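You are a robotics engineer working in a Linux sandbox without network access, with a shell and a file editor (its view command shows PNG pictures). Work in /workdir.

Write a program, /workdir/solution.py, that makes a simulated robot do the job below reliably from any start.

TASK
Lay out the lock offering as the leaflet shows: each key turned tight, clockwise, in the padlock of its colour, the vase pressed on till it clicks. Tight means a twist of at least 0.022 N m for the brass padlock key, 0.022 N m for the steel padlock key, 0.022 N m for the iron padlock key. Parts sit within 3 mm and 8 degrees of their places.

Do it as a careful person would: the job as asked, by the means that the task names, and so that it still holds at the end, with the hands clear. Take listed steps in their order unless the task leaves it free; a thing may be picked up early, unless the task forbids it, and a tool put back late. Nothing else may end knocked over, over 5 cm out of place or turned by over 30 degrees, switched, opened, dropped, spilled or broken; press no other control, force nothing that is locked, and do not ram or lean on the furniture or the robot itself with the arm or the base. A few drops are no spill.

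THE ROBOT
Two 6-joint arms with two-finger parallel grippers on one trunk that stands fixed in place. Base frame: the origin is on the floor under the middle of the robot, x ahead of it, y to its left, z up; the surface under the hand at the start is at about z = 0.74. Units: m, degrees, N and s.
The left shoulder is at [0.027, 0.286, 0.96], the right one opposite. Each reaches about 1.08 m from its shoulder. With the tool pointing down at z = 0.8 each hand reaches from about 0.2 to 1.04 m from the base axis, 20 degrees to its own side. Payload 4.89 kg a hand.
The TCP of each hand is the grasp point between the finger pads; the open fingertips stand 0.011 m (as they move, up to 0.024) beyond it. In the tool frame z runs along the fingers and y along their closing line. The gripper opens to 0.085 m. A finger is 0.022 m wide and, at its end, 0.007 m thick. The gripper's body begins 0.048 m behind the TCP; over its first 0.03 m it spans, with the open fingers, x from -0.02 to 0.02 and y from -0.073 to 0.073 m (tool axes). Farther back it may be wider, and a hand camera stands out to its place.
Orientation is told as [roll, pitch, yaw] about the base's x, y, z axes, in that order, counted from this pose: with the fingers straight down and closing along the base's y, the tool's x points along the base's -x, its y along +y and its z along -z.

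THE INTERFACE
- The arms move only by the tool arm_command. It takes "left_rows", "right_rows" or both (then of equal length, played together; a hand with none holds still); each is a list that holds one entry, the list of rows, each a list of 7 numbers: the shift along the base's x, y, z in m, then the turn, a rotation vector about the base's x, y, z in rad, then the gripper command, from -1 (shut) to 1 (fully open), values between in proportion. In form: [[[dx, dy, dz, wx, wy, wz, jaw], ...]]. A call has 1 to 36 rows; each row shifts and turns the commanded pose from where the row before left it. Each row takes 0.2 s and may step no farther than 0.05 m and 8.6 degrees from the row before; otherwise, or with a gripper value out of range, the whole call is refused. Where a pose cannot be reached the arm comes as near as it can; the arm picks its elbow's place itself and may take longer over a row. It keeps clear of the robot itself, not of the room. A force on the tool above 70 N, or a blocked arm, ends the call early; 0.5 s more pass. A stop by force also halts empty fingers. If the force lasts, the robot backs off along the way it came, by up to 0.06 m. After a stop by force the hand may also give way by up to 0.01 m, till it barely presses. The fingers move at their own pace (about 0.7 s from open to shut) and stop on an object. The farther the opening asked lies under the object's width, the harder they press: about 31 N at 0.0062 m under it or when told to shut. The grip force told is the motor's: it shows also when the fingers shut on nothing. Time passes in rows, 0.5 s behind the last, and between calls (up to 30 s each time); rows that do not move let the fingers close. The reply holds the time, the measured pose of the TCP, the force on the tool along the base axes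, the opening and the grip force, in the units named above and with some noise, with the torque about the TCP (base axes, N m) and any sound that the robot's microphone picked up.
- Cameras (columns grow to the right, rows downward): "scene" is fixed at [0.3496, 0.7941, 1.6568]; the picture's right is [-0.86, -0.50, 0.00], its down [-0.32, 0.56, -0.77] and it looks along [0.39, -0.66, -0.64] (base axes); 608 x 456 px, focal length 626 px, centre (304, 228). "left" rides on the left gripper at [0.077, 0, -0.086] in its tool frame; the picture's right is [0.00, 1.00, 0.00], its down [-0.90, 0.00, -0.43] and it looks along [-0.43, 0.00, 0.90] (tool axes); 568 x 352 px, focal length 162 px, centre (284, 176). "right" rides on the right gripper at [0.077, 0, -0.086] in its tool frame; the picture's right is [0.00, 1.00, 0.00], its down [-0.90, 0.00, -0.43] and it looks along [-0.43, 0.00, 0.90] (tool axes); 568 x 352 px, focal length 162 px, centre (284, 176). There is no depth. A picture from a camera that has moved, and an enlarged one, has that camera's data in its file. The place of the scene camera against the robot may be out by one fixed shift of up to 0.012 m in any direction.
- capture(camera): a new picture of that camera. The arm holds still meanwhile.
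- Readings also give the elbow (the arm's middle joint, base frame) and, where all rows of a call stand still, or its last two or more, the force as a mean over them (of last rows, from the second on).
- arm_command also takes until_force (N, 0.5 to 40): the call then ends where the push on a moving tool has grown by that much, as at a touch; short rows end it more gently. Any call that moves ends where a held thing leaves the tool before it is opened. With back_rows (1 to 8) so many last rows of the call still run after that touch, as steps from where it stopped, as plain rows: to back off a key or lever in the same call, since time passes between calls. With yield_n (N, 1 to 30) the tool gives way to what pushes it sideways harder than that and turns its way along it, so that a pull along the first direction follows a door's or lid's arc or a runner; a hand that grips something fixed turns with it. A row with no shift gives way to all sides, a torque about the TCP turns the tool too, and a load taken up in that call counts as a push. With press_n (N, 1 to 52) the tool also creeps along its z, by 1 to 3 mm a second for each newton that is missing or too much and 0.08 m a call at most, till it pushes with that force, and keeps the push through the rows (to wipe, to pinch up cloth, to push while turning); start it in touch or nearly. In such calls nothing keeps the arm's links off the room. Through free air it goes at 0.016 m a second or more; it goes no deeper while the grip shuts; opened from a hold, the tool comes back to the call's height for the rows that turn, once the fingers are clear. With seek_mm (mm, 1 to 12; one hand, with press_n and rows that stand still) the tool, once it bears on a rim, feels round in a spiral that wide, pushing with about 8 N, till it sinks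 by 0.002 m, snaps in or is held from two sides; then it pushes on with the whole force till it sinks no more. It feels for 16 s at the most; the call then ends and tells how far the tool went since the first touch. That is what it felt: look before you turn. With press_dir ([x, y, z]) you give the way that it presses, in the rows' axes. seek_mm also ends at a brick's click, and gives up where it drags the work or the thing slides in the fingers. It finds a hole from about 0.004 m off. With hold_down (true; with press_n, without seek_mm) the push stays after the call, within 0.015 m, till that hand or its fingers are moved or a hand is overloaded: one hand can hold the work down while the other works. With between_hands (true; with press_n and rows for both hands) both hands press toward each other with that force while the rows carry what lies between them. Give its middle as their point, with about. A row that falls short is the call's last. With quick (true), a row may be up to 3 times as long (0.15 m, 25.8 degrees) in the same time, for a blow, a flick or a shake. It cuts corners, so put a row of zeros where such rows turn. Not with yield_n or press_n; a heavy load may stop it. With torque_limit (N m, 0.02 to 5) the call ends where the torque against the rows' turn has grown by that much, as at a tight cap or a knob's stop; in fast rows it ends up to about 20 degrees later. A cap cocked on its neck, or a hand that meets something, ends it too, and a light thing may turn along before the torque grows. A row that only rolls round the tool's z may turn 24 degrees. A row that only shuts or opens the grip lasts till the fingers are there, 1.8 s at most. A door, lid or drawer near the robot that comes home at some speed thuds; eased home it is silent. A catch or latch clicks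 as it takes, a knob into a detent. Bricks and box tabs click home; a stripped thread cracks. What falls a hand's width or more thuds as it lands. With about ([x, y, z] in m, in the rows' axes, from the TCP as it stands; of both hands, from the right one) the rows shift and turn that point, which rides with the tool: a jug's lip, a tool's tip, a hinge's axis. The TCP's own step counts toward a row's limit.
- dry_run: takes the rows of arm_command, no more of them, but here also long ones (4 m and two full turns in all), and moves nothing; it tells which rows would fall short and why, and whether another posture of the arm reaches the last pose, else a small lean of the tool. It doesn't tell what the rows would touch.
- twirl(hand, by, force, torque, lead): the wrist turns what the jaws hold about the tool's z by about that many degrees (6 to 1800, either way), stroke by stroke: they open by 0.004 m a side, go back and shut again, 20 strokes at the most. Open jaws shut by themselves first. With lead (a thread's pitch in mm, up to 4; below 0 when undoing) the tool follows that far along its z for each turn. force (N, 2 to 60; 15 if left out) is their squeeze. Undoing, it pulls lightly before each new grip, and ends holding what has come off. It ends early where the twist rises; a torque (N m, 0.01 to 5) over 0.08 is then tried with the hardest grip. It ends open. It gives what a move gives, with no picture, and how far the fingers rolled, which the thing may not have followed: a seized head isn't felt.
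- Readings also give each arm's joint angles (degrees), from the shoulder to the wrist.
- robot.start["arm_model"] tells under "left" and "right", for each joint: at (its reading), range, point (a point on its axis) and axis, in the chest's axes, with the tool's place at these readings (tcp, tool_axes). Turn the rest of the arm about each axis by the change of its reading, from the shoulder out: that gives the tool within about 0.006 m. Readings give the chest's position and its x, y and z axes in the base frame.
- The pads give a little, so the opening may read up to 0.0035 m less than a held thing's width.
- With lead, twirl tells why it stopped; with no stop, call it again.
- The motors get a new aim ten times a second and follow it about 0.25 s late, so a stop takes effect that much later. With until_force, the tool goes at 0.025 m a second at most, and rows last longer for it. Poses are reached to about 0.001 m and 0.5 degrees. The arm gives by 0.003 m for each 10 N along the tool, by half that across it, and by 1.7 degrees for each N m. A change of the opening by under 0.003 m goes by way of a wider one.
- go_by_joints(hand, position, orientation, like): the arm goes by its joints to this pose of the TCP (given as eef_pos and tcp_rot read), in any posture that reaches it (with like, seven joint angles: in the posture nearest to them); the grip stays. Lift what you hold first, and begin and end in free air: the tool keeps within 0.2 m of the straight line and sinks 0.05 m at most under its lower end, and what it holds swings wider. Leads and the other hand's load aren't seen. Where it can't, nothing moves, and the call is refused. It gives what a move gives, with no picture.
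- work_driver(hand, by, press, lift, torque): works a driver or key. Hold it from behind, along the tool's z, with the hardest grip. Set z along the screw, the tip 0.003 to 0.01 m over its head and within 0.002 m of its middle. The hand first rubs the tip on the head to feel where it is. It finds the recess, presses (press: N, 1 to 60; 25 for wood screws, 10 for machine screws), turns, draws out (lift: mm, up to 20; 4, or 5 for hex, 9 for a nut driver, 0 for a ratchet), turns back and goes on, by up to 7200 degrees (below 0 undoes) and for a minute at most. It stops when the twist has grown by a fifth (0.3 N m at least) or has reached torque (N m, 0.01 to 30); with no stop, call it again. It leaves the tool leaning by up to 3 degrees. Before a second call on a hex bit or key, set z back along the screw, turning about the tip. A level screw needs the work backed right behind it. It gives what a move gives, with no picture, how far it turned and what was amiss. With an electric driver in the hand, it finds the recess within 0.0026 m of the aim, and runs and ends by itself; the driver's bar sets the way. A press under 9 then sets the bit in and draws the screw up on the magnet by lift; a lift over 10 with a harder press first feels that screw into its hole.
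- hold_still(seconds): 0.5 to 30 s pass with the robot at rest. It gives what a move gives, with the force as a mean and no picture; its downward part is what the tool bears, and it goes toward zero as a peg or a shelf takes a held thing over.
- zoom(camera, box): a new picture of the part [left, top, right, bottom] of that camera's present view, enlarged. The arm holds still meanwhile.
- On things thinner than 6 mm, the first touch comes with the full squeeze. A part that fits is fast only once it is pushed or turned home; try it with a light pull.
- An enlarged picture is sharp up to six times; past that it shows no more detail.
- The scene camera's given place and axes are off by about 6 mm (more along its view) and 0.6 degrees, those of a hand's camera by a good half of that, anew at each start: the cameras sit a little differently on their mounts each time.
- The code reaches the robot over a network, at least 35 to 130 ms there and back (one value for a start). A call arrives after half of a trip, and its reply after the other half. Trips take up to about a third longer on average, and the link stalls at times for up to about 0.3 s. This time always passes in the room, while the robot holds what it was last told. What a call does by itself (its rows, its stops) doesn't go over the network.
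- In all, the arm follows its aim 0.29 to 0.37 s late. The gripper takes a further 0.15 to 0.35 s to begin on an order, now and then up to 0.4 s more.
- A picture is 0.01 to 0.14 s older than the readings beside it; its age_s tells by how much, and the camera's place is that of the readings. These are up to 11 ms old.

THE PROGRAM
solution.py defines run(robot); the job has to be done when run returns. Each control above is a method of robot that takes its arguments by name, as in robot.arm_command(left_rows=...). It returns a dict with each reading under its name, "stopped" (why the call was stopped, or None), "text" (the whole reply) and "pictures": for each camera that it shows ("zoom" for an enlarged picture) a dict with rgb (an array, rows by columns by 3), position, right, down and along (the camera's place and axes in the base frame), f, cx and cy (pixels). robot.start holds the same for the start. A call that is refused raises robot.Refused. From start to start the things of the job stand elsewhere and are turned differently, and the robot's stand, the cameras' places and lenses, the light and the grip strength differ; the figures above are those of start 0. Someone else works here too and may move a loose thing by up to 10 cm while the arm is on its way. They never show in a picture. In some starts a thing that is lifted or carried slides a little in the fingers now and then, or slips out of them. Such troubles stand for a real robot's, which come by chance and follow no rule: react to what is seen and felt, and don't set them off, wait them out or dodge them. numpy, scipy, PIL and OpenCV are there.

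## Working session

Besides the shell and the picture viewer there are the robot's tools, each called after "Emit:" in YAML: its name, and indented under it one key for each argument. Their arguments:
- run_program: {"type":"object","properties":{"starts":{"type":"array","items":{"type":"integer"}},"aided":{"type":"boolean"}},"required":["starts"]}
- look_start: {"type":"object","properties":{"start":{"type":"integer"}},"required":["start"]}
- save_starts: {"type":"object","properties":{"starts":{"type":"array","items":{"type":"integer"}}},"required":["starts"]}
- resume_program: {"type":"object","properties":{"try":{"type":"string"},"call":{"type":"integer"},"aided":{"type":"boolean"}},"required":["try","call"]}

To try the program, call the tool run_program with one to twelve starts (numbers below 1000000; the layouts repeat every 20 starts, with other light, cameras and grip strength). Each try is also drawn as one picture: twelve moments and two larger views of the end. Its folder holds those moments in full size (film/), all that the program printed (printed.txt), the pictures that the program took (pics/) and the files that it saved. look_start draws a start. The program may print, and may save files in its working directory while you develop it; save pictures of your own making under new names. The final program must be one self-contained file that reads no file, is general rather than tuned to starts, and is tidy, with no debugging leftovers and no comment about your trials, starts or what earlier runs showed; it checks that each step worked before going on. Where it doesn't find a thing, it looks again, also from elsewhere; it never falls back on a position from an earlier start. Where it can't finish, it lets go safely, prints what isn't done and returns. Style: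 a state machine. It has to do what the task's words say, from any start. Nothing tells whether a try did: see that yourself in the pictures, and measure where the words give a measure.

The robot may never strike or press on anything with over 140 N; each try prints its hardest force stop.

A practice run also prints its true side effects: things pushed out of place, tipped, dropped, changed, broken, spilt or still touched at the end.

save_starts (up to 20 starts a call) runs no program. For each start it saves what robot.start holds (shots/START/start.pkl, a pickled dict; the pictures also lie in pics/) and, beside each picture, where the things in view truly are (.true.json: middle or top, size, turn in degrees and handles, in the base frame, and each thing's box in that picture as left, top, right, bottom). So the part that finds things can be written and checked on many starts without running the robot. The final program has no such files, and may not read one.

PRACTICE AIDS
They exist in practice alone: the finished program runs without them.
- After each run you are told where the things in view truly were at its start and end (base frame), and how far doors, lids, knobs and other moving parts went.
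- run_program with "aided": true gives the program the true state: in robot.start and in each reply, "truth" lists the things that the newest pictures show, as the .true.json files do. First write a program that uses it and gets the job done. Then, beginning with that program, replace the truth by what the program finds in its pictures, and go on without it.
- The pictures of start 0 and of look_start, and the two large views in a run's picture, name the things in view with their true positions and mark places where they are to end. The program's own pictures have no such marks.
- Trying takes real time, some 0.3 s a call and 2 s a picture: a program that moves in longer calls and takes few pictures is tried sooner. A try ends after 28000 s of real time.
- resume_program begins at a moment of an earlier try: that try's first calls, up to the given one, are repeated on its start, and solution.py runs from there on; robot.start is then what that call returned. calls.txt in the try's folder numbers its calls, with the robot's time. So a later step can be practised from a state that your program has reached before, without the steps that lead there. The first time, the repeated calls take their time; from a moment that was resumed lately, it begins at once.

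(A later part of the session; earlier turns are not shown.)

```bash
cd /workdir; cat src/a_geom.py src/b_shapes.py
```

```text
"""Lay out the lock offering: three padlocks, their keys, three cups, the vase and the rose.

Lengths are in millimetres, angles in degrees, and poses are 4x4 matrices in the base frame.
The hand cameras find things by fitting the outlines of simple solid models to their pictures;
the same models keep the hands clear of them.
"""
import itertools
from collections import Counter
from dataclasses import dataclass, field
from enum import Enum, auto
from functools import lru_cache

import cv2
import numpy as np
from scipy.optimize import linear_sum_assignment
from scipy.spatial.transform import Rotation

# --------------------------------------------------------------------------- geometry

X, Y, Z = np.eye(3)
IDENTITY = np.eye(4)


def shift(x=0.0, y=0.0, z=0.0):
    pose = np.eye(4)
    pose[:3, 3] = x, y, z
    return pose


def turn(axis, degrees=1.0):
    """Rotation about an axis through the origin, by its length times the angle."""
    pose = np.eye(4)
    pose[:3, :3] = cv2.Rodrigues(np.radians(degrees) * np.asarray(axis, float))[0]
    return pose


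def turn_about(point, axis, degrees=1.0):
    return shift(*point) @ turn(axis, degrees) @ shift(*-np.asarray(point))


def carry(pose, points):
    return np.asarray(points) @ pose[:3, :3].T + pose[:3, 3]


def inverse(pose):
    return np.linalg.inv(pose)


def unit(vectors):
    return vectors / (np.linalg.norm(vectors, axis=-1, keepdims=True) + 1e-12)


def wrap(degrees, period=360.0):
    return (degrees + period / 2) % period - period / 2


def angle_between(a, b):
    return np.degrees(np.arccos(np.clip(np.sum(unit(a) * unit(b), axis=-1), -1, 1)))


def yaw_of(pose):
    return np.degrees(np.arctan2(pose[1, 0] - pose[0, 1], pose[0, 0] + pose[1, 1]))


def tilt_of(pose):
    return angle_between(pose[..., :3, 2], Z)


def rotation_between(a, b):
    """Rotation vector, in degrees and base axes, that takes pose a to pose b."""
    return Rotation.from_matrix(b[:3, :3] @ a[:3, :3].T).as_rotvec(degrees=True)


def gap_between(a, b):
    return np.linalg.norm(a[:3, 3] - b[:3, 3])


def ring(radius, height, spacing=2.0, centre=(0.0, 0.0)):
    """Closed polyline round a level circle."""
    phi = np.linspace(0, 2 * np.pi, max(12, int(2 * np.pi * radius / spacing)) + 1)
    return np.c_[centre[0] + radius * np.cos(phi), centre[1] + radius * np.sin(phi),
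                 np.full_like(phi, height)]


def edge_rows(points, tangents, weights):
    """Edge samples as rows of point, tangent and weight."""
    return np.c_[points, unit(tangents), np.broadcast_to(weights, len(points))]


def circle_edges(radius, height, weight, spacing=2.0, centre=(0.0, 0.0)):
    points = ring(radius, height, spacing, centre)[:-1]
    return edge_rows(points, np.cross(Z, points - [*centre, 0]), weight)


def line_edges(start, end, weight, spacing=2.0):
    start, end = np.array(start, float), np.array(end, float)
    count = max(1, round(np.linalg.norm(end - start) / spacing))
    along = (np.arange(count)[:, None] + 0.5) / count
    return edge_rows(start + along * (end - start), np.tile(end - start, (count, 1)), weight)


def carry_edges(pose, edges):
    return np.c_[carry(pose, edges[:, :3]), edges[:, 3:6] @ pose[:3, :3].T, edges[:, 6]]


NO_EDGES = np.zeros((0, 7))


class Solid:
    """A piece of a shape. It tells the distance to it and the edges that an eye sees on it."""

    def __init__(self, frame, low, high):
        self.frame, self.unframe = frame, inverse(frame)
        self.low, self.high = np.array(low, float), np.array(high, float)

    def distance(self, points):
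        return self.local_distance(carry(self.unframe, points))

    def edges(self, eye):
        return carry_edges(self.frame, self.local_edges(carry(self.unframe, eye)))

    def corners(self):
        return carry(self.frame, list(itertools.product(*zip(self.low, self.high))))

    def skin(self):
        """Points whose hull is the solid's."""
        return self.corners()

    def hides(self, points, eye):
        """Which points it hides from the eye."""
        start = carry(self.unframe, points)
        ray = carry(self.unframe, eye) - start + 1e-9
        a, b = (self.low - start) / ray, (self.high - start) / ray
        enter = np.minimum(a, b).max(axis=1).clip(0)
        leave = np.maximum(a, b).min(axis=1).clip(None, 1)
        hidden = leave > enter
        if hidden.any():
            steps = np.linspace(0.01, 0.99, 16)
            along = enter[hidden, None] + (leave - enter)[hidden, None] * steps
            probes = start[hidden, None] + along[..., None] * ray[hidden, None]
            hidden[hidden] = (self.local_distance(probes) < -0.2).any(axis=1)
        return hidden


class Lathe(Solid):
    """A solid of revolution. Its outline runs from the bottom round the outside to the top,
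    in points of radius, height and the weight of the crease that shows there."""
    CELL, BORDER = 0.2, 16.0

    def __init__(self, outline, frame=IDENTITY, limb=1.0, spacing=2.0):
        outline = np.array(outline, float)
        widest, bottom, top = outline[:, 0].max(), outline[:, 1].min(), outline[:, 1].max()
        super().__init__(frame, (-widest, -widest, bottom), (widest, widest, top))
        self.origin = np.array([0.0, bottom - self.BORDER])
        self.extent = np.array([widest, top + self.BORDER - bottom]) + self.BORDER
        self.grid = self.distance_grid(outline[:, :2])
        self.creases = np.vstack([NO_EDGES] + [circle_edges(r, z, weight, spacing)
                                               for r, z, weight in outline if weight])
        self.flanks = np.vstack([NO_EDGES] + [
            line_edges((a[0], 0, a[1]), (b[0], 0, b[1]), limb, spacing)
            for a, b in zip(outline, outline[1:]) if limb and b[1] - a[1] > 1.2])
        bends = [np.zeros((0, 11))]
        for a, b, c in zip(outline, outline[1:], outline[2:]):
            before, after = (b - a)[:2], (c - b)[:2]
            if limb and not b[2] and before[0] * after[1] > before[1] * after[0]:
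                edges = circle_edges(b[0], b[1], limb, spacing)
                bends.append(np.c_[edges, np.tile([*before, *after], (len(edges), 1))])
        self.bends, self.outline = np.vstack(bends), outline

    def skin(self):
        return carry(self.frame, np.vstack([ring(r, z, r / 3) for r, z, _ in self.outline if r]))

    def distance_grid(self, outline):
        r, z = np.meshgrid(*[np.arange(0, e + self.CELL, self.CELL) for e in self.extent],
                           indexing='ij')
        cells = np.stack([r + 1e-6, z + 1e-6], -1) + self.origin
        nearest, inside = np.full(r.shape, np.inf), np.zeros(r.shape, bool)
        for a, b in zip(outline, outline[1:]):
            along = np.clip((cells - a) @ (b - a) / ((b - a) @ (b - a)), 0, 1)
            foot = a + along[..., None] * (b - a)
            nearest = np.minimum(nearest, np.linalg.norm(cells - foot, axis=-1))
            if a[1] != b[1]:
                share = (cells[..., 1] - a[1]) / (b[1] - a[1])
                inside ^= (share >= 0) & (share < 1) & (cells[..., 0] < a[0] + share * (b - a)[0])
        return np.where(inside, -nearest, nearest)

    def local_distance(self, points):
        r, z = np.hypot(points[..., 0], points[..., 1]), points[..., 2] - self.origin[1]
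        near_r, near_z = np.minimum(r, self.extent[0]), np.clip(z, 0, self.extent[1])
        cells = np.rint(near_r / self.CELL).astype(int), np.rint(near_z / self.CELL).astype(int)
        return self.grid[cells] + 0.7 * np.hypot(r - near_r, z - near_z)

    def local_edges(self, eye):
        sight = eye - self.bends[:, :3]
        outward = sight[:, 0] * self.bends[:, 4] - sight[:, 1] * self.bends[:, 3]
        facing = self.bends[:, [8, 10]] * outward[:, None] - self.bends[:, [7, 9]] * sight[:, 2:]
        edges = [self.creases, self.bends[facing.prod(axis=1) < 0, :7]]
        r, _, z, dr, _, dz, weight = self.flanks.T
        cosine = (r + dr / dz * (eye[2] - z)) / (np.hypot(eye[0], eye[1]) + 1e-9)
        for side in (-1, 1):
            phi = np.arctan2(eye[1], eye[0]) + side * np.arccos(np.clip(cosine, -1, 1))
            c, s = np.cos(phi), np.sin(phi)
            edges.append(np.c_[r * c, r * s, z, dr * c, dr * s, dz, weight][np.abs(cosine) < 1])
        return np.vstack(edges)


class Block(Solid):
    """A box; the weights are those of its top, upright and bottom edges."""

    def __init__(self, low, high, weights=(0, 0, 0), frame=IDENTITY, spacing=2.0):
        super().__init__(frame, low, high)
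        edges = [NO_EDGES]
        for a, b in itertools.combinations(itertools.product(*zip(low, high)), 2):
            weight = weights[1 if a[2] != b[2] else 0 if a[2] == high[2] else 2]
            if weight and np.count_nonzero(np.subtract(a, b)) == 1:
                edges.append(line_edges(a, b, weight, spacing))
        self.creases = np.vstack(edges)

    def local_distance(self, points):
        out = np.maximum(self.low - points, points - self.high)
        return np.linalg.norm(out.clip(0), axis=-1) + out.max(axis=-1).clip(None, 0)

    def local_edges(self, eye):
        return self.creases


class Hoop(Solid):
    """A round wire bent to a U: legs along x from start to the bend's centre at the origin."""

    def __init__(self, start, bend, wire, frame, weight):
        out = bend + wire
        super().__init__(frame, (start, -out, -wire), (out, out, wire))
        self.start, self.bend, self.wire = start, bend, wire
        arc = circle_edges(bend, 0, weight)
        self.spine = np.vstack([arc[arc[:, 0] > 0]] + [
            line_edges((start, y, 0), (0, y, 0), weight) for y in (-bend, bend)])

    def skin(self):
        return carry(self.frame, np.vstack([self.spine[::2, :3] + side * self.wire * axis
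                                            for axis in (X, Y, Z) for side in (-1, 1)]))

    def local_distance(self, points):
        x, y, z = np.moveaxis(points, -1, 0)
        across = np.hypot(x.clip(0), y) - self.bend
        return np.sqrt(across ** 2 + z ** 2 + (self.start - x).clip(0) ** 2) - self.wire

    def local_edges(self, eye):
        aside = self.wire * unit(np.cross(self.spine[:, 3:6], eye - self.spine[:, :3]))
        return np.vstack([np.c_[self.spine[:, :3] + side * aside, self.spine[:, 3:]]
                          for side in (-1, 1)])


class Shape:
    """Solids with marks on their surface. The patch shows the shape's colour, it looks the same
    in symmetry turns about z, it may rest at the tilts in rests, and tints picks its colours out."""

    def __init__(self, name, solids, marks=(), patch=None, symmetry=1, rests=(0,), tints=None):
        self.name, self.solids, self.patch = name, solids, patch
        self.symmetry, self.rests, self.tints = symmetry, rests, tints
        self.marks = np.vstack([NO_EDGES, *marks])
        corners = np.vstack([solid.corners() for solid in solids])
        self.low, self.high = corners.min(axis=0), corners.max(axis=0)
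        self.middle = (self.low + self.high) / 2
        self.skin = np.vstack([solid.skin() for solid in solids])

    def distance(self, points):
        return np.min([solid.distance(points) for solid in self.solids], axis=0)

    def hides(self, points, eye):
        return np.any([solid.hides(points, eye) for solid in self.solids], axis=0)

    def edges(self, eye):
        """The edge samples that the eye sees, both in the shape's own frame."""
        edges = np.vstack([self.marks] + [solid.edges(eye) for solid in self.solids])
        return edges[~self.hides(edges[:, :3], eye)]


@dataclass(eq=False)
class Body:
    """A shape at a pose."""
    shape: Shape
    pose: np.ndarray

    @property
    def middle(self):
        return carry(self.pose, self.shape.middle)

    @property
    def skin(self):
        return carry(self.pose, self.shape.skin)

    def distance(self, points):
        return self.shape.distance(carry(inverse(self.pose), points))

    def hides(self, points, eye):
        back = inverse(self.pose)
        return self.shape.hides(carry(back, points), carry(back, eye))

    def edges(self, eye):
        return carry_edges(self.pose, self.shape.edges(carry(inverse(self.pose), eye)))


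# --------------------------------------------------------------------------- the things

TABLE_LEVEL, WALL_BEHIND_BOARD = 740.0, 385.0
BOARD_HALF, BOARD_HEIGHT = np.array([128.0, 268.0]), 9.0
DISH_FLOOR, DISH_FLOOR_RADIUS, DISH_RADIUS = 18.2, 85.5, 112.5
PADLOCK_HEIGHT, KEY_DEPTH, BOW_HEIGHT = 18.0, 12.3, 34.0
VASE_SEAT, ROSE_SEAT = 22.2, 18.7
RACK_SLOTS = [shift(92, -195 + 45 * slot, BOARD_HEIGHT + 3) @ turn(Z, 90) for slot in (-1, 0, 1)]

METALS = ('brass', 'steel', 'iron')
FILLS = ('kumkum', 'turmeric', 'rice')
# The leaflet's plan of the dish: each seat's distance from the middle and its bearing.
SEATS = {'brass': (47, 0), 'steel': (47, 120), 'iron': (47, 240),
         'kumkum': (63, 60), 'turmeric': (63, 300), 'rice': (63, 180)}


def seat_frame(colour):
    distance, bearing = SEATS[colour]
    return turn(Z, bearing) @ shift(distance, 0, DISH_FLOOR)


def patch_of(radii, height, frame=IDENTITY):
    return carry(frame, np.vstack([ring(radius, height)[:-1] for radius in radii]))


def dish_shape():
    bowl = [(0, 0, 0), (70, 0, 0), (70, 14, 0), (88, 14, 0), (DISH_RADIUS, 38.5, 0),
            (DISH_RADIUS, 40, 0), (110.5, 41, 0), (108, 40, 0), (DISH_FLOOR_RADIUS, DISH_FLOOR, 0.5),
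            (0, DISH_FLOOR, 0)]
    boss = [(0, 0, 0), (11.1, 0, 0), (11.1, 3.8, 1), (4, 3.8, 0), (4, 12, 0), (3, 13, 0), (0, 13, 0)]
    peg = [(0, 0, 0), (3.7, 0, 0), (3.7, 11.5, 0), (2.2, 13, 0), (0, 13, 0)]
    solids, marks = [Lathe(bowl, limb=0.5, spacing=5), Lathe(boss, shift(z=DISH_FLOOR))], []
    for colour in SEATS:
        frame = seat_frame(colour)
        disc, inner, outer, top = (14.9, 21.6, 23.4, 4.8) if colour in METALS else (8.9, 14.5, 16.5, 5.8)
        solids.append(Lathe([(inner - 1, 0, 0), (outer, 0, 0), (outer, top, 0.4), (inner, top, 0.4),
                             (inner - 1, 0, 0)], frame, limb=0))
        marks.append(carry_edges(frame, circle_edges(disc, 0, 2.0)))
        if colour in METALS:
            solids.append(Lathe(peg, frame @ shift(26.5), limb=0.5))
    return Shape('dish', solids, marks)


def board_shape():
    felt = Block((*-BOARD_HALF, 0), (*BOARD_HALF, BOARD_HEIGHT), (1, 0, 0), spacing=8)
    rack = Block((78, -261, BOARD_HEIGHT), (106, -129, 25.3), (1, 0.5, 0.5), spacing=3)
    stand = Lathe([(0, 0, 0), (15, 0, 0.6), (15, 19.6, 1), (4, 19.6, 1), (3, 5, 0), (0, 5, 0)],
                  shift(-85, -232, BOARD_HEIGHT))
    return Shape('board', [felt, rack, stand])


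def padlock_shapes():
    """The padlock, its round body alone, and its keyhole alone."""
    top = PADLOCK_HEIGHT
    body = Lathe([(0, 0, 0), (18.7, 0, 0), (20, 1.3, 0), (20, top - 1.2, 1), (18.8, top, 0.4),
                  (0, top, 0)])
    shackle = Hoop(-13.0, 9.9, 2.8, shift(25.1, 0, 9.6), 0.8)
    hole = circle_edges(4.2, top, 1.0, 1.2)
    marks = [hole[np.abs(hole[:, 1]) > 3]]
    for a, b in itertools.product((-1, 1), repeat=2):
        marks.append(line_edges((3.5 * a, 2.6 * b, top), (8.3 * a, 2.6 * b, top), 0.8, 1.2))
        marks.append(line_edges((8.6 * a, 0, top), (8.6 * a, 2.4 * b, top), 0.8, 1.2))
    patch = patch_of((11.5, 16), top)
    return (Shape('padlock', [body, shackle], marks, patch, rests=(0, 20, 90)),
            Shape('padlock', [body], [hole], symmetry=24),
            Shape('keyhole', [Block((-9, -9, 0), (9, 9, top))], marks))


def key_shape():
    face = shift(z=BOW_HEIGHT) @ turn(X, 90)
    bow = Lathe([(0, -1.9, 0), (12.25, -1.9, 1), (12.25, 1.9, 1), (0, 1.9, 0)], face)
    shaft = Lathe([(0, 0, 0), (1.8, 0, 0), (2.7, 1, 0), (2.7, 14.6, 0), (4, 15.3, 0), (4, 16.5, 0),
                   (2.7, 17.2, 0), (2.7, 23, 0), (0, 23, 0)], spacing=1.2)
    bit = Block((-7.2, -1, 1), (7.2, 1, 6), (0.6, 0.6, 0.6), spacing=1.2)
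    marks = [carry_edges(face, circle_edges(3.55, side, 1.0, centre=(0, 5.5))) for side in (-1.9, 1.9)]
    rim = patch_of((12.3,), 0, face)
    patch = np.vstack([rim[rim[:, 2] > BOW_HEIGHT], patch_of((7,), 2, face), patch_of((7,), -2, face)])
    return Shape('key', [bow, shaft, bit], marks, patch, symmetry=2, rests=(90,))


def rose_tints(rgb):
    """A picture in which only the pink head, made whole, and the green stem stand out."""
    red, green, blue = np.moveaxis(cv2.GaussianBlur(rgb, (0, 0), 1.0), -1, 0)
    light = red + green + blue + 15
    pink = ((np.minimum(red, blue) - green) / light > 0.035).astype(np.uint8)
    pink = cv2.morphologyEx(pink, cv2.MORPH_OPEN, np.ones((3, 3)))
    outlines, _ = cv2.findContours(cv2.morphologyEx(pink, cv2.MORPH_CLOSE, np.ones((7, 7))),
                                   cv2.RETR_EXTERNAL, cv2.CHAIN_APPROX_SIMPLE)
    head = cv2.GaussianBlur(cv2.drawContours(0 * light, outlines, -1, 1, cv2.FILLED), (0, 0), 1.5)
    stem = np.clip((green - np.maximum(red, blue)) / light / 0.06 + 0.4, 0, 1) * (1 - head)
    return 60 * np.dstack([head, stem, stem])


DISH, BOARD, KEY = dish_shape(), board_shape(), key_shape()
PADLOCK, PADLOCK_BODY, KEYHOLE = padlock_shapes()
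CUP = Shape('cup', [Lathe([(0, 0, 0), (11.9, 0, 0), (13, 1.1, 0), (13, 19.5, 0), (15.05, 24, 1),
                           (13.5, 24, 1), (7.5, 26.2, 0), (0, 27, 0)])],
            patch=patch_of((3, 6.5, 10), 26.8), symmetry=24, rests=(0, 85, 180))
VASE = Shape('vase', [Lathe([(0, 0, 0), (11, 0, 0.6), (11, 9.7, 1), (8, 12.6, 0.3), (10.1, 18, 0),
                             (10.8, 23, 0), (9.1, 29, 0), (7.1, 33.5, 0), (7.1, 37, 0), (9.55, 41, 1.5),
                             (5.7, 41, 1), (3.15, 38.3, 1), (3.15, 19, 0), (0, 19, 0)])],
             patch=patch_of((7.6,), 41), symmetry=24, rests=(0, 91, 180))
ROSE = Shape('rose', [Lathe([(0, 0, 0), (1.5, 0, 0), (2.5, 1.2, 0), (2.5, 24, 0), (5, 29, 0), (0, 29, 0)],
                            limb=2.0, spacing=1.2),
                      Lathe([(0, 28, 0), (5, 29.5, 0), (13.4, 32, 0), (16.7, 40, 0), (18.8, 46.4, 0),
                             (14, 52, 0), (0, 53, 0)], limb=0.5)],
             symmetry=24, rests=(0, 65, 90, 135, 180), tints=rose_tints)
LEAFLET = Shape('leaflet', [Block((0, -210, 0), (3, 210, 308), (1, 1, 1), turn(Y, 31), spacing=8),
                            Block((5, -210, 0), (193, 210, 3)), Block((150, -210, 0), (193, 210, 240))])
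WALL = Shape('wall', [Block((0, -2000, -500), (500, 2000, 2000))])
```

```bash
cd /workdir; cat src/c_arm.py src/d_view.py
```

```text
# --------------------------------------------------------------------------- the arms

SIDES = {'left': 1, 'right': -1}
DOWN = np.diag([-1.0, 1.0, -1.0, 1.0])
FULL_OPENING = 85.0
SHOULDER = np.array([60.0, 420.0, 960.0])
WRIST_ASIDE, WRIST_LINK, TOOL_LENGTH = 134.0, 100.0, 242.0
STRETCH_LIMIT, ROLL_LIMIT = 811.0, 173.0
CAMERA_MOUNT = shift(77, 0, -86) @ turn(Y, -25.49) @ turn(Z, 90)


def tool_turn(yaw, lean=0.0):
    """The tool pointing down, leaning away from its camera's side, then turned about z."""
    return turn(Z, yaw) @ turn(Y, -lean) @ DOWN


def posture(side, poses):
    """For tool poses: the arm's stretch, its last joint's roll, its heading and its wrist joints."""
    sign = SIDES[side]
    shoulder = SHOULDER * [1, sign, 1]
    along, behind = poses[..., :3, 2], -poses[..., :3, 0]
    wrist = poses[..., :3, 3] - TOOL_LENGTH * along - shoulder
    radius = np.hypot(wrist[..., 0], wrist[..., 1]).clip(WRIST_ASIDE + 1)
    heading = np.arctan2(wrist[..., 1], wrist[..., 0]) + np.arcsin(sign * WRIST_ASIDE / radius)
    ahead = np.stack([np.cos(heading), np.sin(heading), 0 * heading], -1)
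    link = unit(np.cross(along, np.cross(Z, ahead)))
    inner = wrist - WRIST_LINK * link
    stretch = np.hypot(np.sum(inner * ahead, -1), inner[..., 2])
    roll = np.arctan2(-np.sum(np.cross(link, behind) * along, -1), np.sum(link * behind, -1))
    joints = np.stack([wrist, inner, inner + sign * WRIST_ASIDE * np.cross(Z, ahead)], -2)
    return stretch, np.degrees(roll), np.degrees(heading), joints + shoulder


def reserve(side, poses):
    """What is left of the arm's stretch, in millimetres, or of its roll, in degrees."""
    stretch, roll, _, _ = posture(side, poses)
    return np.min([STRETCH_LIMIT - stretch, stretch - 200, ROLL_LIMIT - np.abs(roll)], axis=0)


def fingertip(opening):
    """How far the fingertips stand beyond the TCP."""
    return 24.3 - 57 + np.sqrt(57 ** 2 - (opening / 2 - 5) ** 2)


@lru_cache(maxsize=None)
def hand_shape(opening):
    """The parts of the gripper that its own camera may look at."""
    half, tip = opening / 2, fingertip(opening)
    boxes = [(11.5, half, half + 7.5, tip - 38, tip + 0.5), (9, half + 7, half + 14, tip - 45, tip - 6),
             (19, half - 2, half + 34, tip - 60, tip - 36), (21, 0, 75, -100, -50)]
    return Shape('hand', [Block((-x, min(s * a, s * b), back), (x, max(s * a, s * b), front))
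                          for x, a, b, back, front in boxes for s in (-1, 1)])


@lru_cache(maxsize=None)
def hand_balls(opening):
    """The gripper as balls (x, y, z, radius) in the tool frame, with room to spare far back."""
    half, tip = opening / 2, fingertip(opening)
    balls = []
    for s in (-1, 1):
        for x in (-11, -5.5, 0, 5.5, 11):
            balls += [(x, s * (half + y), tip, 0) for y in (0, 3.5, 7)]
        for x, back in itertools.product((-7.5, 0, 7.5), (4, 10, 16, 22, 28, 34)):
            balls.append((x, s * (half + 3.5), tip - back, 3.7))
        for x, back in itertools.product((-4, 4), (11, 18, 25, 32, 39)):
            balls.append((x, s * (half + 9.5), tip - back, 4.5))
        for x, y in itertools.product((-10, 0, 10), (7, 15, 24)):
            balls.append((x, s * (half + y), tip - 49, 10))
        for x, y in itertools.product((-10, 10), (0, 10, 20, 30)):
            balls.append((x, s * max(0, half + 22 - 1.6 * y), -68, 16))
        balls += [(0, s * 52, -85, 24), (-42, s * 14, -96, 19), (-42, s * 14, -112, 19)]
    balls += [(0, 0, z, 44) for z in (-105, -135, -165)]
    balls += [(85, 0, -100, 27), (62, 0, -118, 16), (0, 0, -200, 55)]
    return np.array(balls, float)


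def split_turn(pose):
    """A tool orientation as the tilt that follows a yaw."""
    axis = np.cross(-Z, pose[:3, 2])
    tilt = unit(axis) * angle_between(-Z, pose[:3, 2])
    return tilt, yaw_of(turn(-tilt) @ pose @ DOWN)


def straight_way(side, start, end, step, twist=8.0):
    """Poses on the straight way, turning the way round that the last joint allows."""
    (tilt0, yaw0), (tilt1, yaw1) = split_turn(start), split_turn(end)
    _, roll, heading, _ = posture(side, np.array([start, end]))
    swing = roll[1] + heading[1] - roll[0] - heading[0]
    swing += wrap(yaw1 - yaw0 - swing)
    count = max(1, int(np.ceil(max(gap_between(start, end) / step,
                                   np.hypot(swing, np.linalg.norm(tilt1 - tilt0)) / twist))))
    return [shift(*start[:3, 3] + s * (end - start)[:3, 3]) @ turn(tilt0 + s * (tilt1 - tilt0))
            @ turn(Z, yaw0 + s * swing) @ DOWN for s in np.arange(1, count + 1) / count]


def camera_pose(picture):
    pose = shift(*1000 * np.asarray(picture['position'], float))
    axes = np.array([picture['right'], picture['down'], picture['along']], float).T
    pose[:3, :3] = Rotation.from_matrix(axes).as_matrix()
    return pose


class Arm:
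    """One arm with its gripper and its camera."""

    def __init__(self, robot, side):
        self.robot, self.side = robot, side
        self.sounds = []
        self.read(robot.start)
        self.opening = FULL_OPENING
        self.mount_error = IDENTITY
        picture = robot.start['pictures'][side]
        self.focal, self.size = picture['f'], np.array(picture['rgb'].shape[1::-1])
        self.picture_offset = (camera_pose(picture) - self.pose @ CAMERA_MOUNT)[:3, 3]

    def read(self, reply):
        self.pose = shift(*1000 * np.array(reply[self.side + '_eef_pos']))
        self.pose[:3, :3] = Rotation.from_euler(
            'xyz', reply[self.side + '_tcp_rot'], degrees=True).as_matrix() @ DOWN[:3, :3]
        self.width = 1000 * reply[self.side + '_grip_width']
        self.torque = np.array(reply[self.side + '_torque'])
        if reply.get('heard'):
            self.sounds.append(str(reply['heard']))

    def follow(self, poses, rest=2, **options):
        """Run through the poses; returns why the arm stopped early, or None."""
        jaw = float(np.clip(2 * self.opening / FULL_OPENING - 1, -1, 1))
        rows = [[*(b - a)[:3, 3] / 1000, *np.radians(rotation_between(a, b)), jaw]
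                for a, b in zip([self.pose, *poses], poses)] + [[0] * 6 + [jaw]] * rest
        for first in range(0, len(rows), 36):
            batch = [np.array(rows[first:first + 36], float).tolist()]
            reply = self.robot.arm_command(**{self.side + '_rows': batch}, **options)
            self.read(reply)
            if reply['stopped']:
                return reply['stopped']
        return None

    def grip(self, opening):
        self.opening = opening
        self.follow([], rest=1)

    def look(self, point, span):
        """An enlarged view of the field, span high, round a point."""
        seen = carry(inverse(self.pose @ CAMERA_MOUNT @ self.mount_error), point)
        middle = self.size / 2 + self.focal * seen[:2] / seen[2]
        half = self.focal * span * np.linalg.norm(seen) / seen[2] ** 2 / 2
        half = np.clip(half / self.size[1], 1 / 12, 1 / 2) * self.size
        middle = np.clip(middle, half, self.size - half)
        box = [int(round(edge)) for edge in np.r_[middle - half, middle + half]]
        return self.view_of(self.robot.zoom(camera=self.side, box=box)['pictures']['zoom'])

    def capture(self):
        return self.view_of(self.robot.capture(camera=self.side)['pictures'][self.side])

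    def view_of(self, picture):
        return View(picture, shift(*-self.picture_offset) @ camera_pose(picture), self)


# --------------------------------------------------------------------------- pictures

def sample(image, pixels):
    """Bilinear samples of an image at pixel places of shape (rows, columns, 2)."""
    return cv2.remap(image, pixels.astype(np.float32), None, cv2.INTER_LINEAR,
                     borderMode=cv2.BORDER_REPLICATE)


def edge_field(rgb, blur=0.8):
    """Per pixel: the three entries of the colour gradient's tensor, and the brightness."""
    smooth = cv2.GaussianBlur(rgb, (0, 0), blur)
    du, dv = (cv2.Scharr(smooth, -1, *order, scale=1 / 32) for order in ((1, 0), (0, 1)))
    light = np.sqrt((cv2.GaussianBlur(rgb, (0, 0), 2.0) ** 2).sum(axis=-1)) + 30
    return np.dstack([(du * du).sum(axis=-1), (du * dv).sum(axis=-1), (dv * dv).sum(axis=-1), light])


def slope_across(field, nu, nv):
    """The colour gradient along a normal; it fades for edges that run another way."""
    uu, uv, vv = field[..., 0], field[..., 1], field[..., 2]
    across = nu * nu * uu + 2 * nu * nv * uv + nv * nv * vv
    return np.sqrt((across - 4 * (uu + vv - across)).clip(0))


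def edge_strength(slope, light):
    contrast = slope / light
    return contrast ** 2 / (contrast ** 2 + 0.018 ** 2)


class View:
    """A picture from a hand camera, with what may stand in the way in it."""

    def __init__(self, picture, nominal, arm):
        self.rgb = np.asarray(picture['rgb'], np.float32)
        self.size = np.array(self.rgb.shape[1::-1])
        self.focal, self.centre = picture['f'], np.array([picture['cx'], picture['cy']]) - 0.5
        self.nominal, self.arm = nominal, arm
        self.tool = nominal @ inverse(CAMERA_MOUNT)
        self.screens = [Body(hand_shape(round(arm.width)), self.tool)]
        self.pictures, self.fields = {None: self.rgb}, {}

    def picture(self, tints=None):
        if tints not in self.pictures:
            self.pictures[tints] = tints(self.rgb)
        return self.pictures[tints]

    def field(self, tints=None):
        if tints not in self.fields:
            self.fields[tints] = edge_field(self.picture(tints))
        return self.fields[tints]

    @property
    def pose(self):
        return self.nominal @ self.arm.mount_error

    @property
    def eye(self):
        return self.pose[:3, 3]

    def project(self, points):
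        pose = self.pose
        seen = (points - pose[:3, 3]) @ pose[:3, :3]
        return self.centre + self.focal * seen[..., :2] / seen[..., 2:].clip(1e-3)

    def pixel_size(self, point):
        return (point - self.eye) @ self.pose[:3, 2] / self.focal

    def on_level(self, pixels, height):
        """Where the rays through the pixels meet a level plane."""
        rays = np.insert((pixels - self.centre) / self.focal, 2, 1, axis=-1) @ self.pose[:3, :3].T
        return self.eye + rays * (height - self.eye[2]) / rays[..., 2:].clip(None, -1e-3)

    def shows(self, points, others=(), border=2):
        pixels = self.project(points)
        shown = np.all((pixels > border) & (pixels < self.size - 1 - border), axis=-1)
        for body in (*self.screens, *others):
            if shown.any():
                shown[shown] = ~body.hides(points[shown], self.eye)
        return shown

    def outline(self, body, others=()):
        """A body's edge samples in sight, with their pixels, their normals in the picture, the
        directions in space that these stand for, and the pixels to a millimetre along them."""
        edges = body.edges(self.eye)
        edges = edges[self.shows(edges[:, :3], others)]
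        points, tangents = edges[:, :3], edges[:, 3:6]
        pixels = self.project(points)
        normals = unit(self.project(points + 0.1 * tangents) - pixels)[:, ::-1] * [-1, 1]
        aside = np.cross(tangents, unit(points - self.eye))
        weights = edges[:, 6] * np.linalg.norm(aside, axis=1)
        aside = unit(aside)
        scale = np.sum((self.project(points + 0.1 * aside) - pixels) * normals, axis=1) / 0.1
        return points, weights, pixels, normals, aside * np.sign(scale)[:, None], np.abs(scale)

    def edges_near(self, pixels, normals, reach, tints):
        """Offsets and strengths of the picture's edges along each normal."""
        steps = np.arange(-reach - 1, reach + 2)
        field = sample(self.field(tints), pixels[:, None] + steps[:, None] * normals[:, None])
        slope = slope_across(field, normals[:, :1], normals[:, 1:])
        before, here, after = slope[:, :-2], slope[:, 1:-1], slope[:, 2:]
        peak = (here > before) & (here >= after)
        bend = np.where(peak, 2 * here - before - after, np.inf)
        return (steps[1:-1] + 0.5 * (after - before) / bend,
                peak * edge_strength(here, field[:, 1:-1, 3]))

    def colours(self, points):
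        return sample(self.rgb, self.project(points)[None])[0]

    def overhead(self, centre, reach, cell, tints=None):
        """The picture as it lies on the level plane through centre: x to the right, y downward."""
        count = int(reach / cell)
        steps = np.arange(-count, count + 1) * cell
        points = centre + np.dstack([*np.meshgrid(steps, steps), np.zeros((len(steps),) * 2)])
        blur = max(0.3, 0.45 * cell / self.pixel_size(centre))
        return sample(cv2.GaussianBlur(self.picture(tints), (0, 0), blur), self.project(points)), points

    def cover(self, solids, grow):
        """Mask of the pixels that posed solids cover, grown by so many pixels."""
        mask = np.zeros(self.rgb.shape[:2], np.uint8)
        frame = np.float32([(0, 0), (1, 0), (1, 1), (0, 1)] * self.size)
        for pose, solid in solids:
            points = carry(pose, solid.skin())
            depth = (points - self.eye) @ self.pose[:3, 2] - 20
            front, back = depth > 0, depth <= 0
            share = depth[front, None] / (depth[front, None] - depth[back])
            cuts = points[front, None] + share[..., None] * (points[back] - points[front, None])
            pixels = self.project(np.vstack([points[front], cuts.reshape(-1, 3)]))
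            if len(pixels) > 2:
                area, shown = cv2.intersectConvexConvex(cv2.convexHull(np.float32(pixels)), frame)
                if area > 0:
                    cv2.fillConvexPoly(mask, np.rint(shown).astype(np.int32), 1)
        return cv2.dilate(mask, np.ones((2 * grow + 1,) * 2)) > 0


# --------------------------------------------------------------------------- fitting shapes

FREE = (30, 30, 10, 25, 25, 45)     # how far a fit may go: along x, y, z and about x, y, z
RESTING = (10, 10, 2, 10, 10, 20)
LEVEL = (30, 30, 0.3, 0.3, 0.3, 45)
STANDING = (30, 30, 0.01, 0.01, 0.01, 45)
MOUNT_SPREAD = (2.5, 2.5, 6, 0.3, 0.3, 0.3)
COARSE, FINE = (2.5, 1.6, 1.0, 0.5, 0.3, 0.2), (1.2, 0.6, 0.3, 0.2)


def nudged(pose, step, about):
    return shift(*step[:3]) @ turn_about(about, step[3:]) @ pose


def matches(body, view, others, tolerance):
    """Edge samples of a body with the picture's edges that may belong to them, in millimetres."""
    points, weights, pixels, normals, aside, scale = view.outline(body, others)
    if len(points) < 8:
        return None
    width = max(tolerance * (2.5 if body.shape.tints else 1), 0.7 / np.median(scale))
    offsets, strengths = view.edges_near(pixels, normals, int(2.5 * width * np.median(scale)) + 1,
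                                         body.shape.tints)
    return points, weights, aside, offsets / scale[:, None], strengths, width


def effects(points, aside, about, axes):
    """How far small shifts and turns in the given axes move edge samples sideways."""
    return np.c_[aside @ axes, np.radians(np.cross(points - about, aside)) @ axes]


def fit(body, views, spread=FREE, others=(), tolerances=FINE, axes=np.eye(3), calibrate=False):
    """Move a body till its edges lie on those of the pictures.
    With calibrate, the camera's place on the hand is found along with it."""
    stiffness = 1 / np.square(np.r_[spread, MOUNT_SPREAD if calibrate else ()])
    body, gone = Body(body.shape, body.pose), np.zeros(len(stiffness))
    for tolerance in tolerances:
        middle, terms = body.middle, []
        for view in views:
            match = matches(body, view, others, tolerance)
            if match:
                points, weights, aside, *edges = match
                effect = effects(points, aside, middle, axes)
                if calibrate:
                    effect = np.c_[effect, -effects(points, aside, view.eye, view.pose[:3, :3])]
                terms.append((effect, weights, *edges))
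        step = np.zeros(len(stiffness))
        for _ in range(8):
            normal, pull = np.diag(stiffness), -stiffness * gone
            for effect, weights, offsets, strengths, width in terms:
                misses = (offsets - (effect @ step)[:, None]) / width
                belief = strengths * np.exp(-0.5 * misses ** 2)
                belief *= (weights / (belief.sum(axis=1) + 0.3) / (2 * width) ** 2)[:, None]
                normal += effect.T @ (effect * belief.sum(axis=1, keepdims=True))
                pull += effect.T @ (belief * offsets).sum(axis=1)
            step = np.linalg.solve(normal, pull)
        gone += step
        body.pose = nudged(body.pose, np.r_[axes @ step[:3], axes @ step[3:6]], middle)
        if calibrate:
            arm = views[0].arm
            arm.mount_error = arm.mount_error @ nudged(IDENTITY, step[6:], np.zeros(3))
    return body


def support(body, views, others=(), tolerance=0.35):
    """The share of a body's edges in sight that the pictures bear out."""
    found = total = 0.0
    for view in views:
        match = matches(body, view, others, tolerance)
        if match:
            _, weights, _, offsets, strengths, width = match
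            found += weights @ (strengths * np.exp(-0.5 * (offsets / width) ** 2)).max(axis=1)
            total += weights.sum()
    return found / max(total, 20.0)


def best_fit(bodies, views, spread=FREE, others=(), **options):
    """The best of the fits from several first guesses, and its support."""
    fits = [fit(body, views, spread, others, **options) for body in bodies]
    scores = [support(body, views, others) for body in fits]
    return fits[int(np.argmax(scores))], max(scores)


def standing_solids(bodies):
    """The posed solids that stand in front of the board's felt and the dish's bowl."""
    return [(body.pose, solid) for body in bodies
            for solid in body.shape.solids[body.shape in (BOARD, DISH):]]


def scan(view, bodies, reach, cell, others=()):
    """Slide each body up to reach over its level; gives the bodies at their best places, best first."""
    ways = 12
    centre = np.mean([body.middle for body in bodies], axis=0)
    outlines = []
    for body in bodies:
        edges = body.edges(view.eye)
        edges = edges[::len(edges) // 120 + 1]
        places, ahead = (view.on_level(view.project(edges[:, :3] + s * edges[:, 3:6]), centre[2])[:, :2]
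                         for s in (0, 0.1))
        way = np.arctan2(*(ahead - places).T[::-1]) / np.pi + 0.5
        outlines.append((np.rint((places - centre[:2]) / cell).astype(int),
                         np.rint(way * ways).astype(int) % ways, edges[:, 6]))
    room, span = max(np.abs(cells).max() for cells, _, _ in outlines), int(reach / cell)
    picture, points = view.overhead(centre, (room + span + 0.5) * cell, cell, bodies[0].shape.tints)
    field = edge_field(picture, 0.6)
    pixels = view.project(points)
    inside = np.all((pixels > 1) & (pixels < view.size - 2), axis=-1)
    inside &= sample(view.cover(standing_solids([*view.screens, *others]), 3).astype(np.uint8), pixels) == 0
    maps = np.array([cv2.dilate(inside * edge_strength(
        slope_across(field, np.cos(angle), np.sin(angle)), 1.5 * field[..., 3]), np.ones((3, 3)))
        for angle in np.arange(ways) * np.pi / ways], np.float32)
    windows = np.lib.stride_tricks.sliding_window_view(
        maps - 0.7 * maps.mean(axis=0), (2 * span + 1,) * 2, axis=(1, 2))
    found = []
    for body, (cells, way, weights) in zip(bodies, outlines):
        scores = np.tensordot((weights / weights.sum()).astype(np.float32),
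                              windows[way, room + cells[:, 1], room + cells[:, 0]], 1)
        scores = cv2.GaussianBlur(scores, (3, 3), 0)
        row, column = np.unravel_index(np.argmax(scores), scores.shape)
        moved = shift((column - span) * cell, (row - span) * cell) @ body.pose
        found.append((scores.max(), Body(body.shape, moved)))
    return [body for _, body in sorted(found, key=lambda entry: -entry[0])]
```

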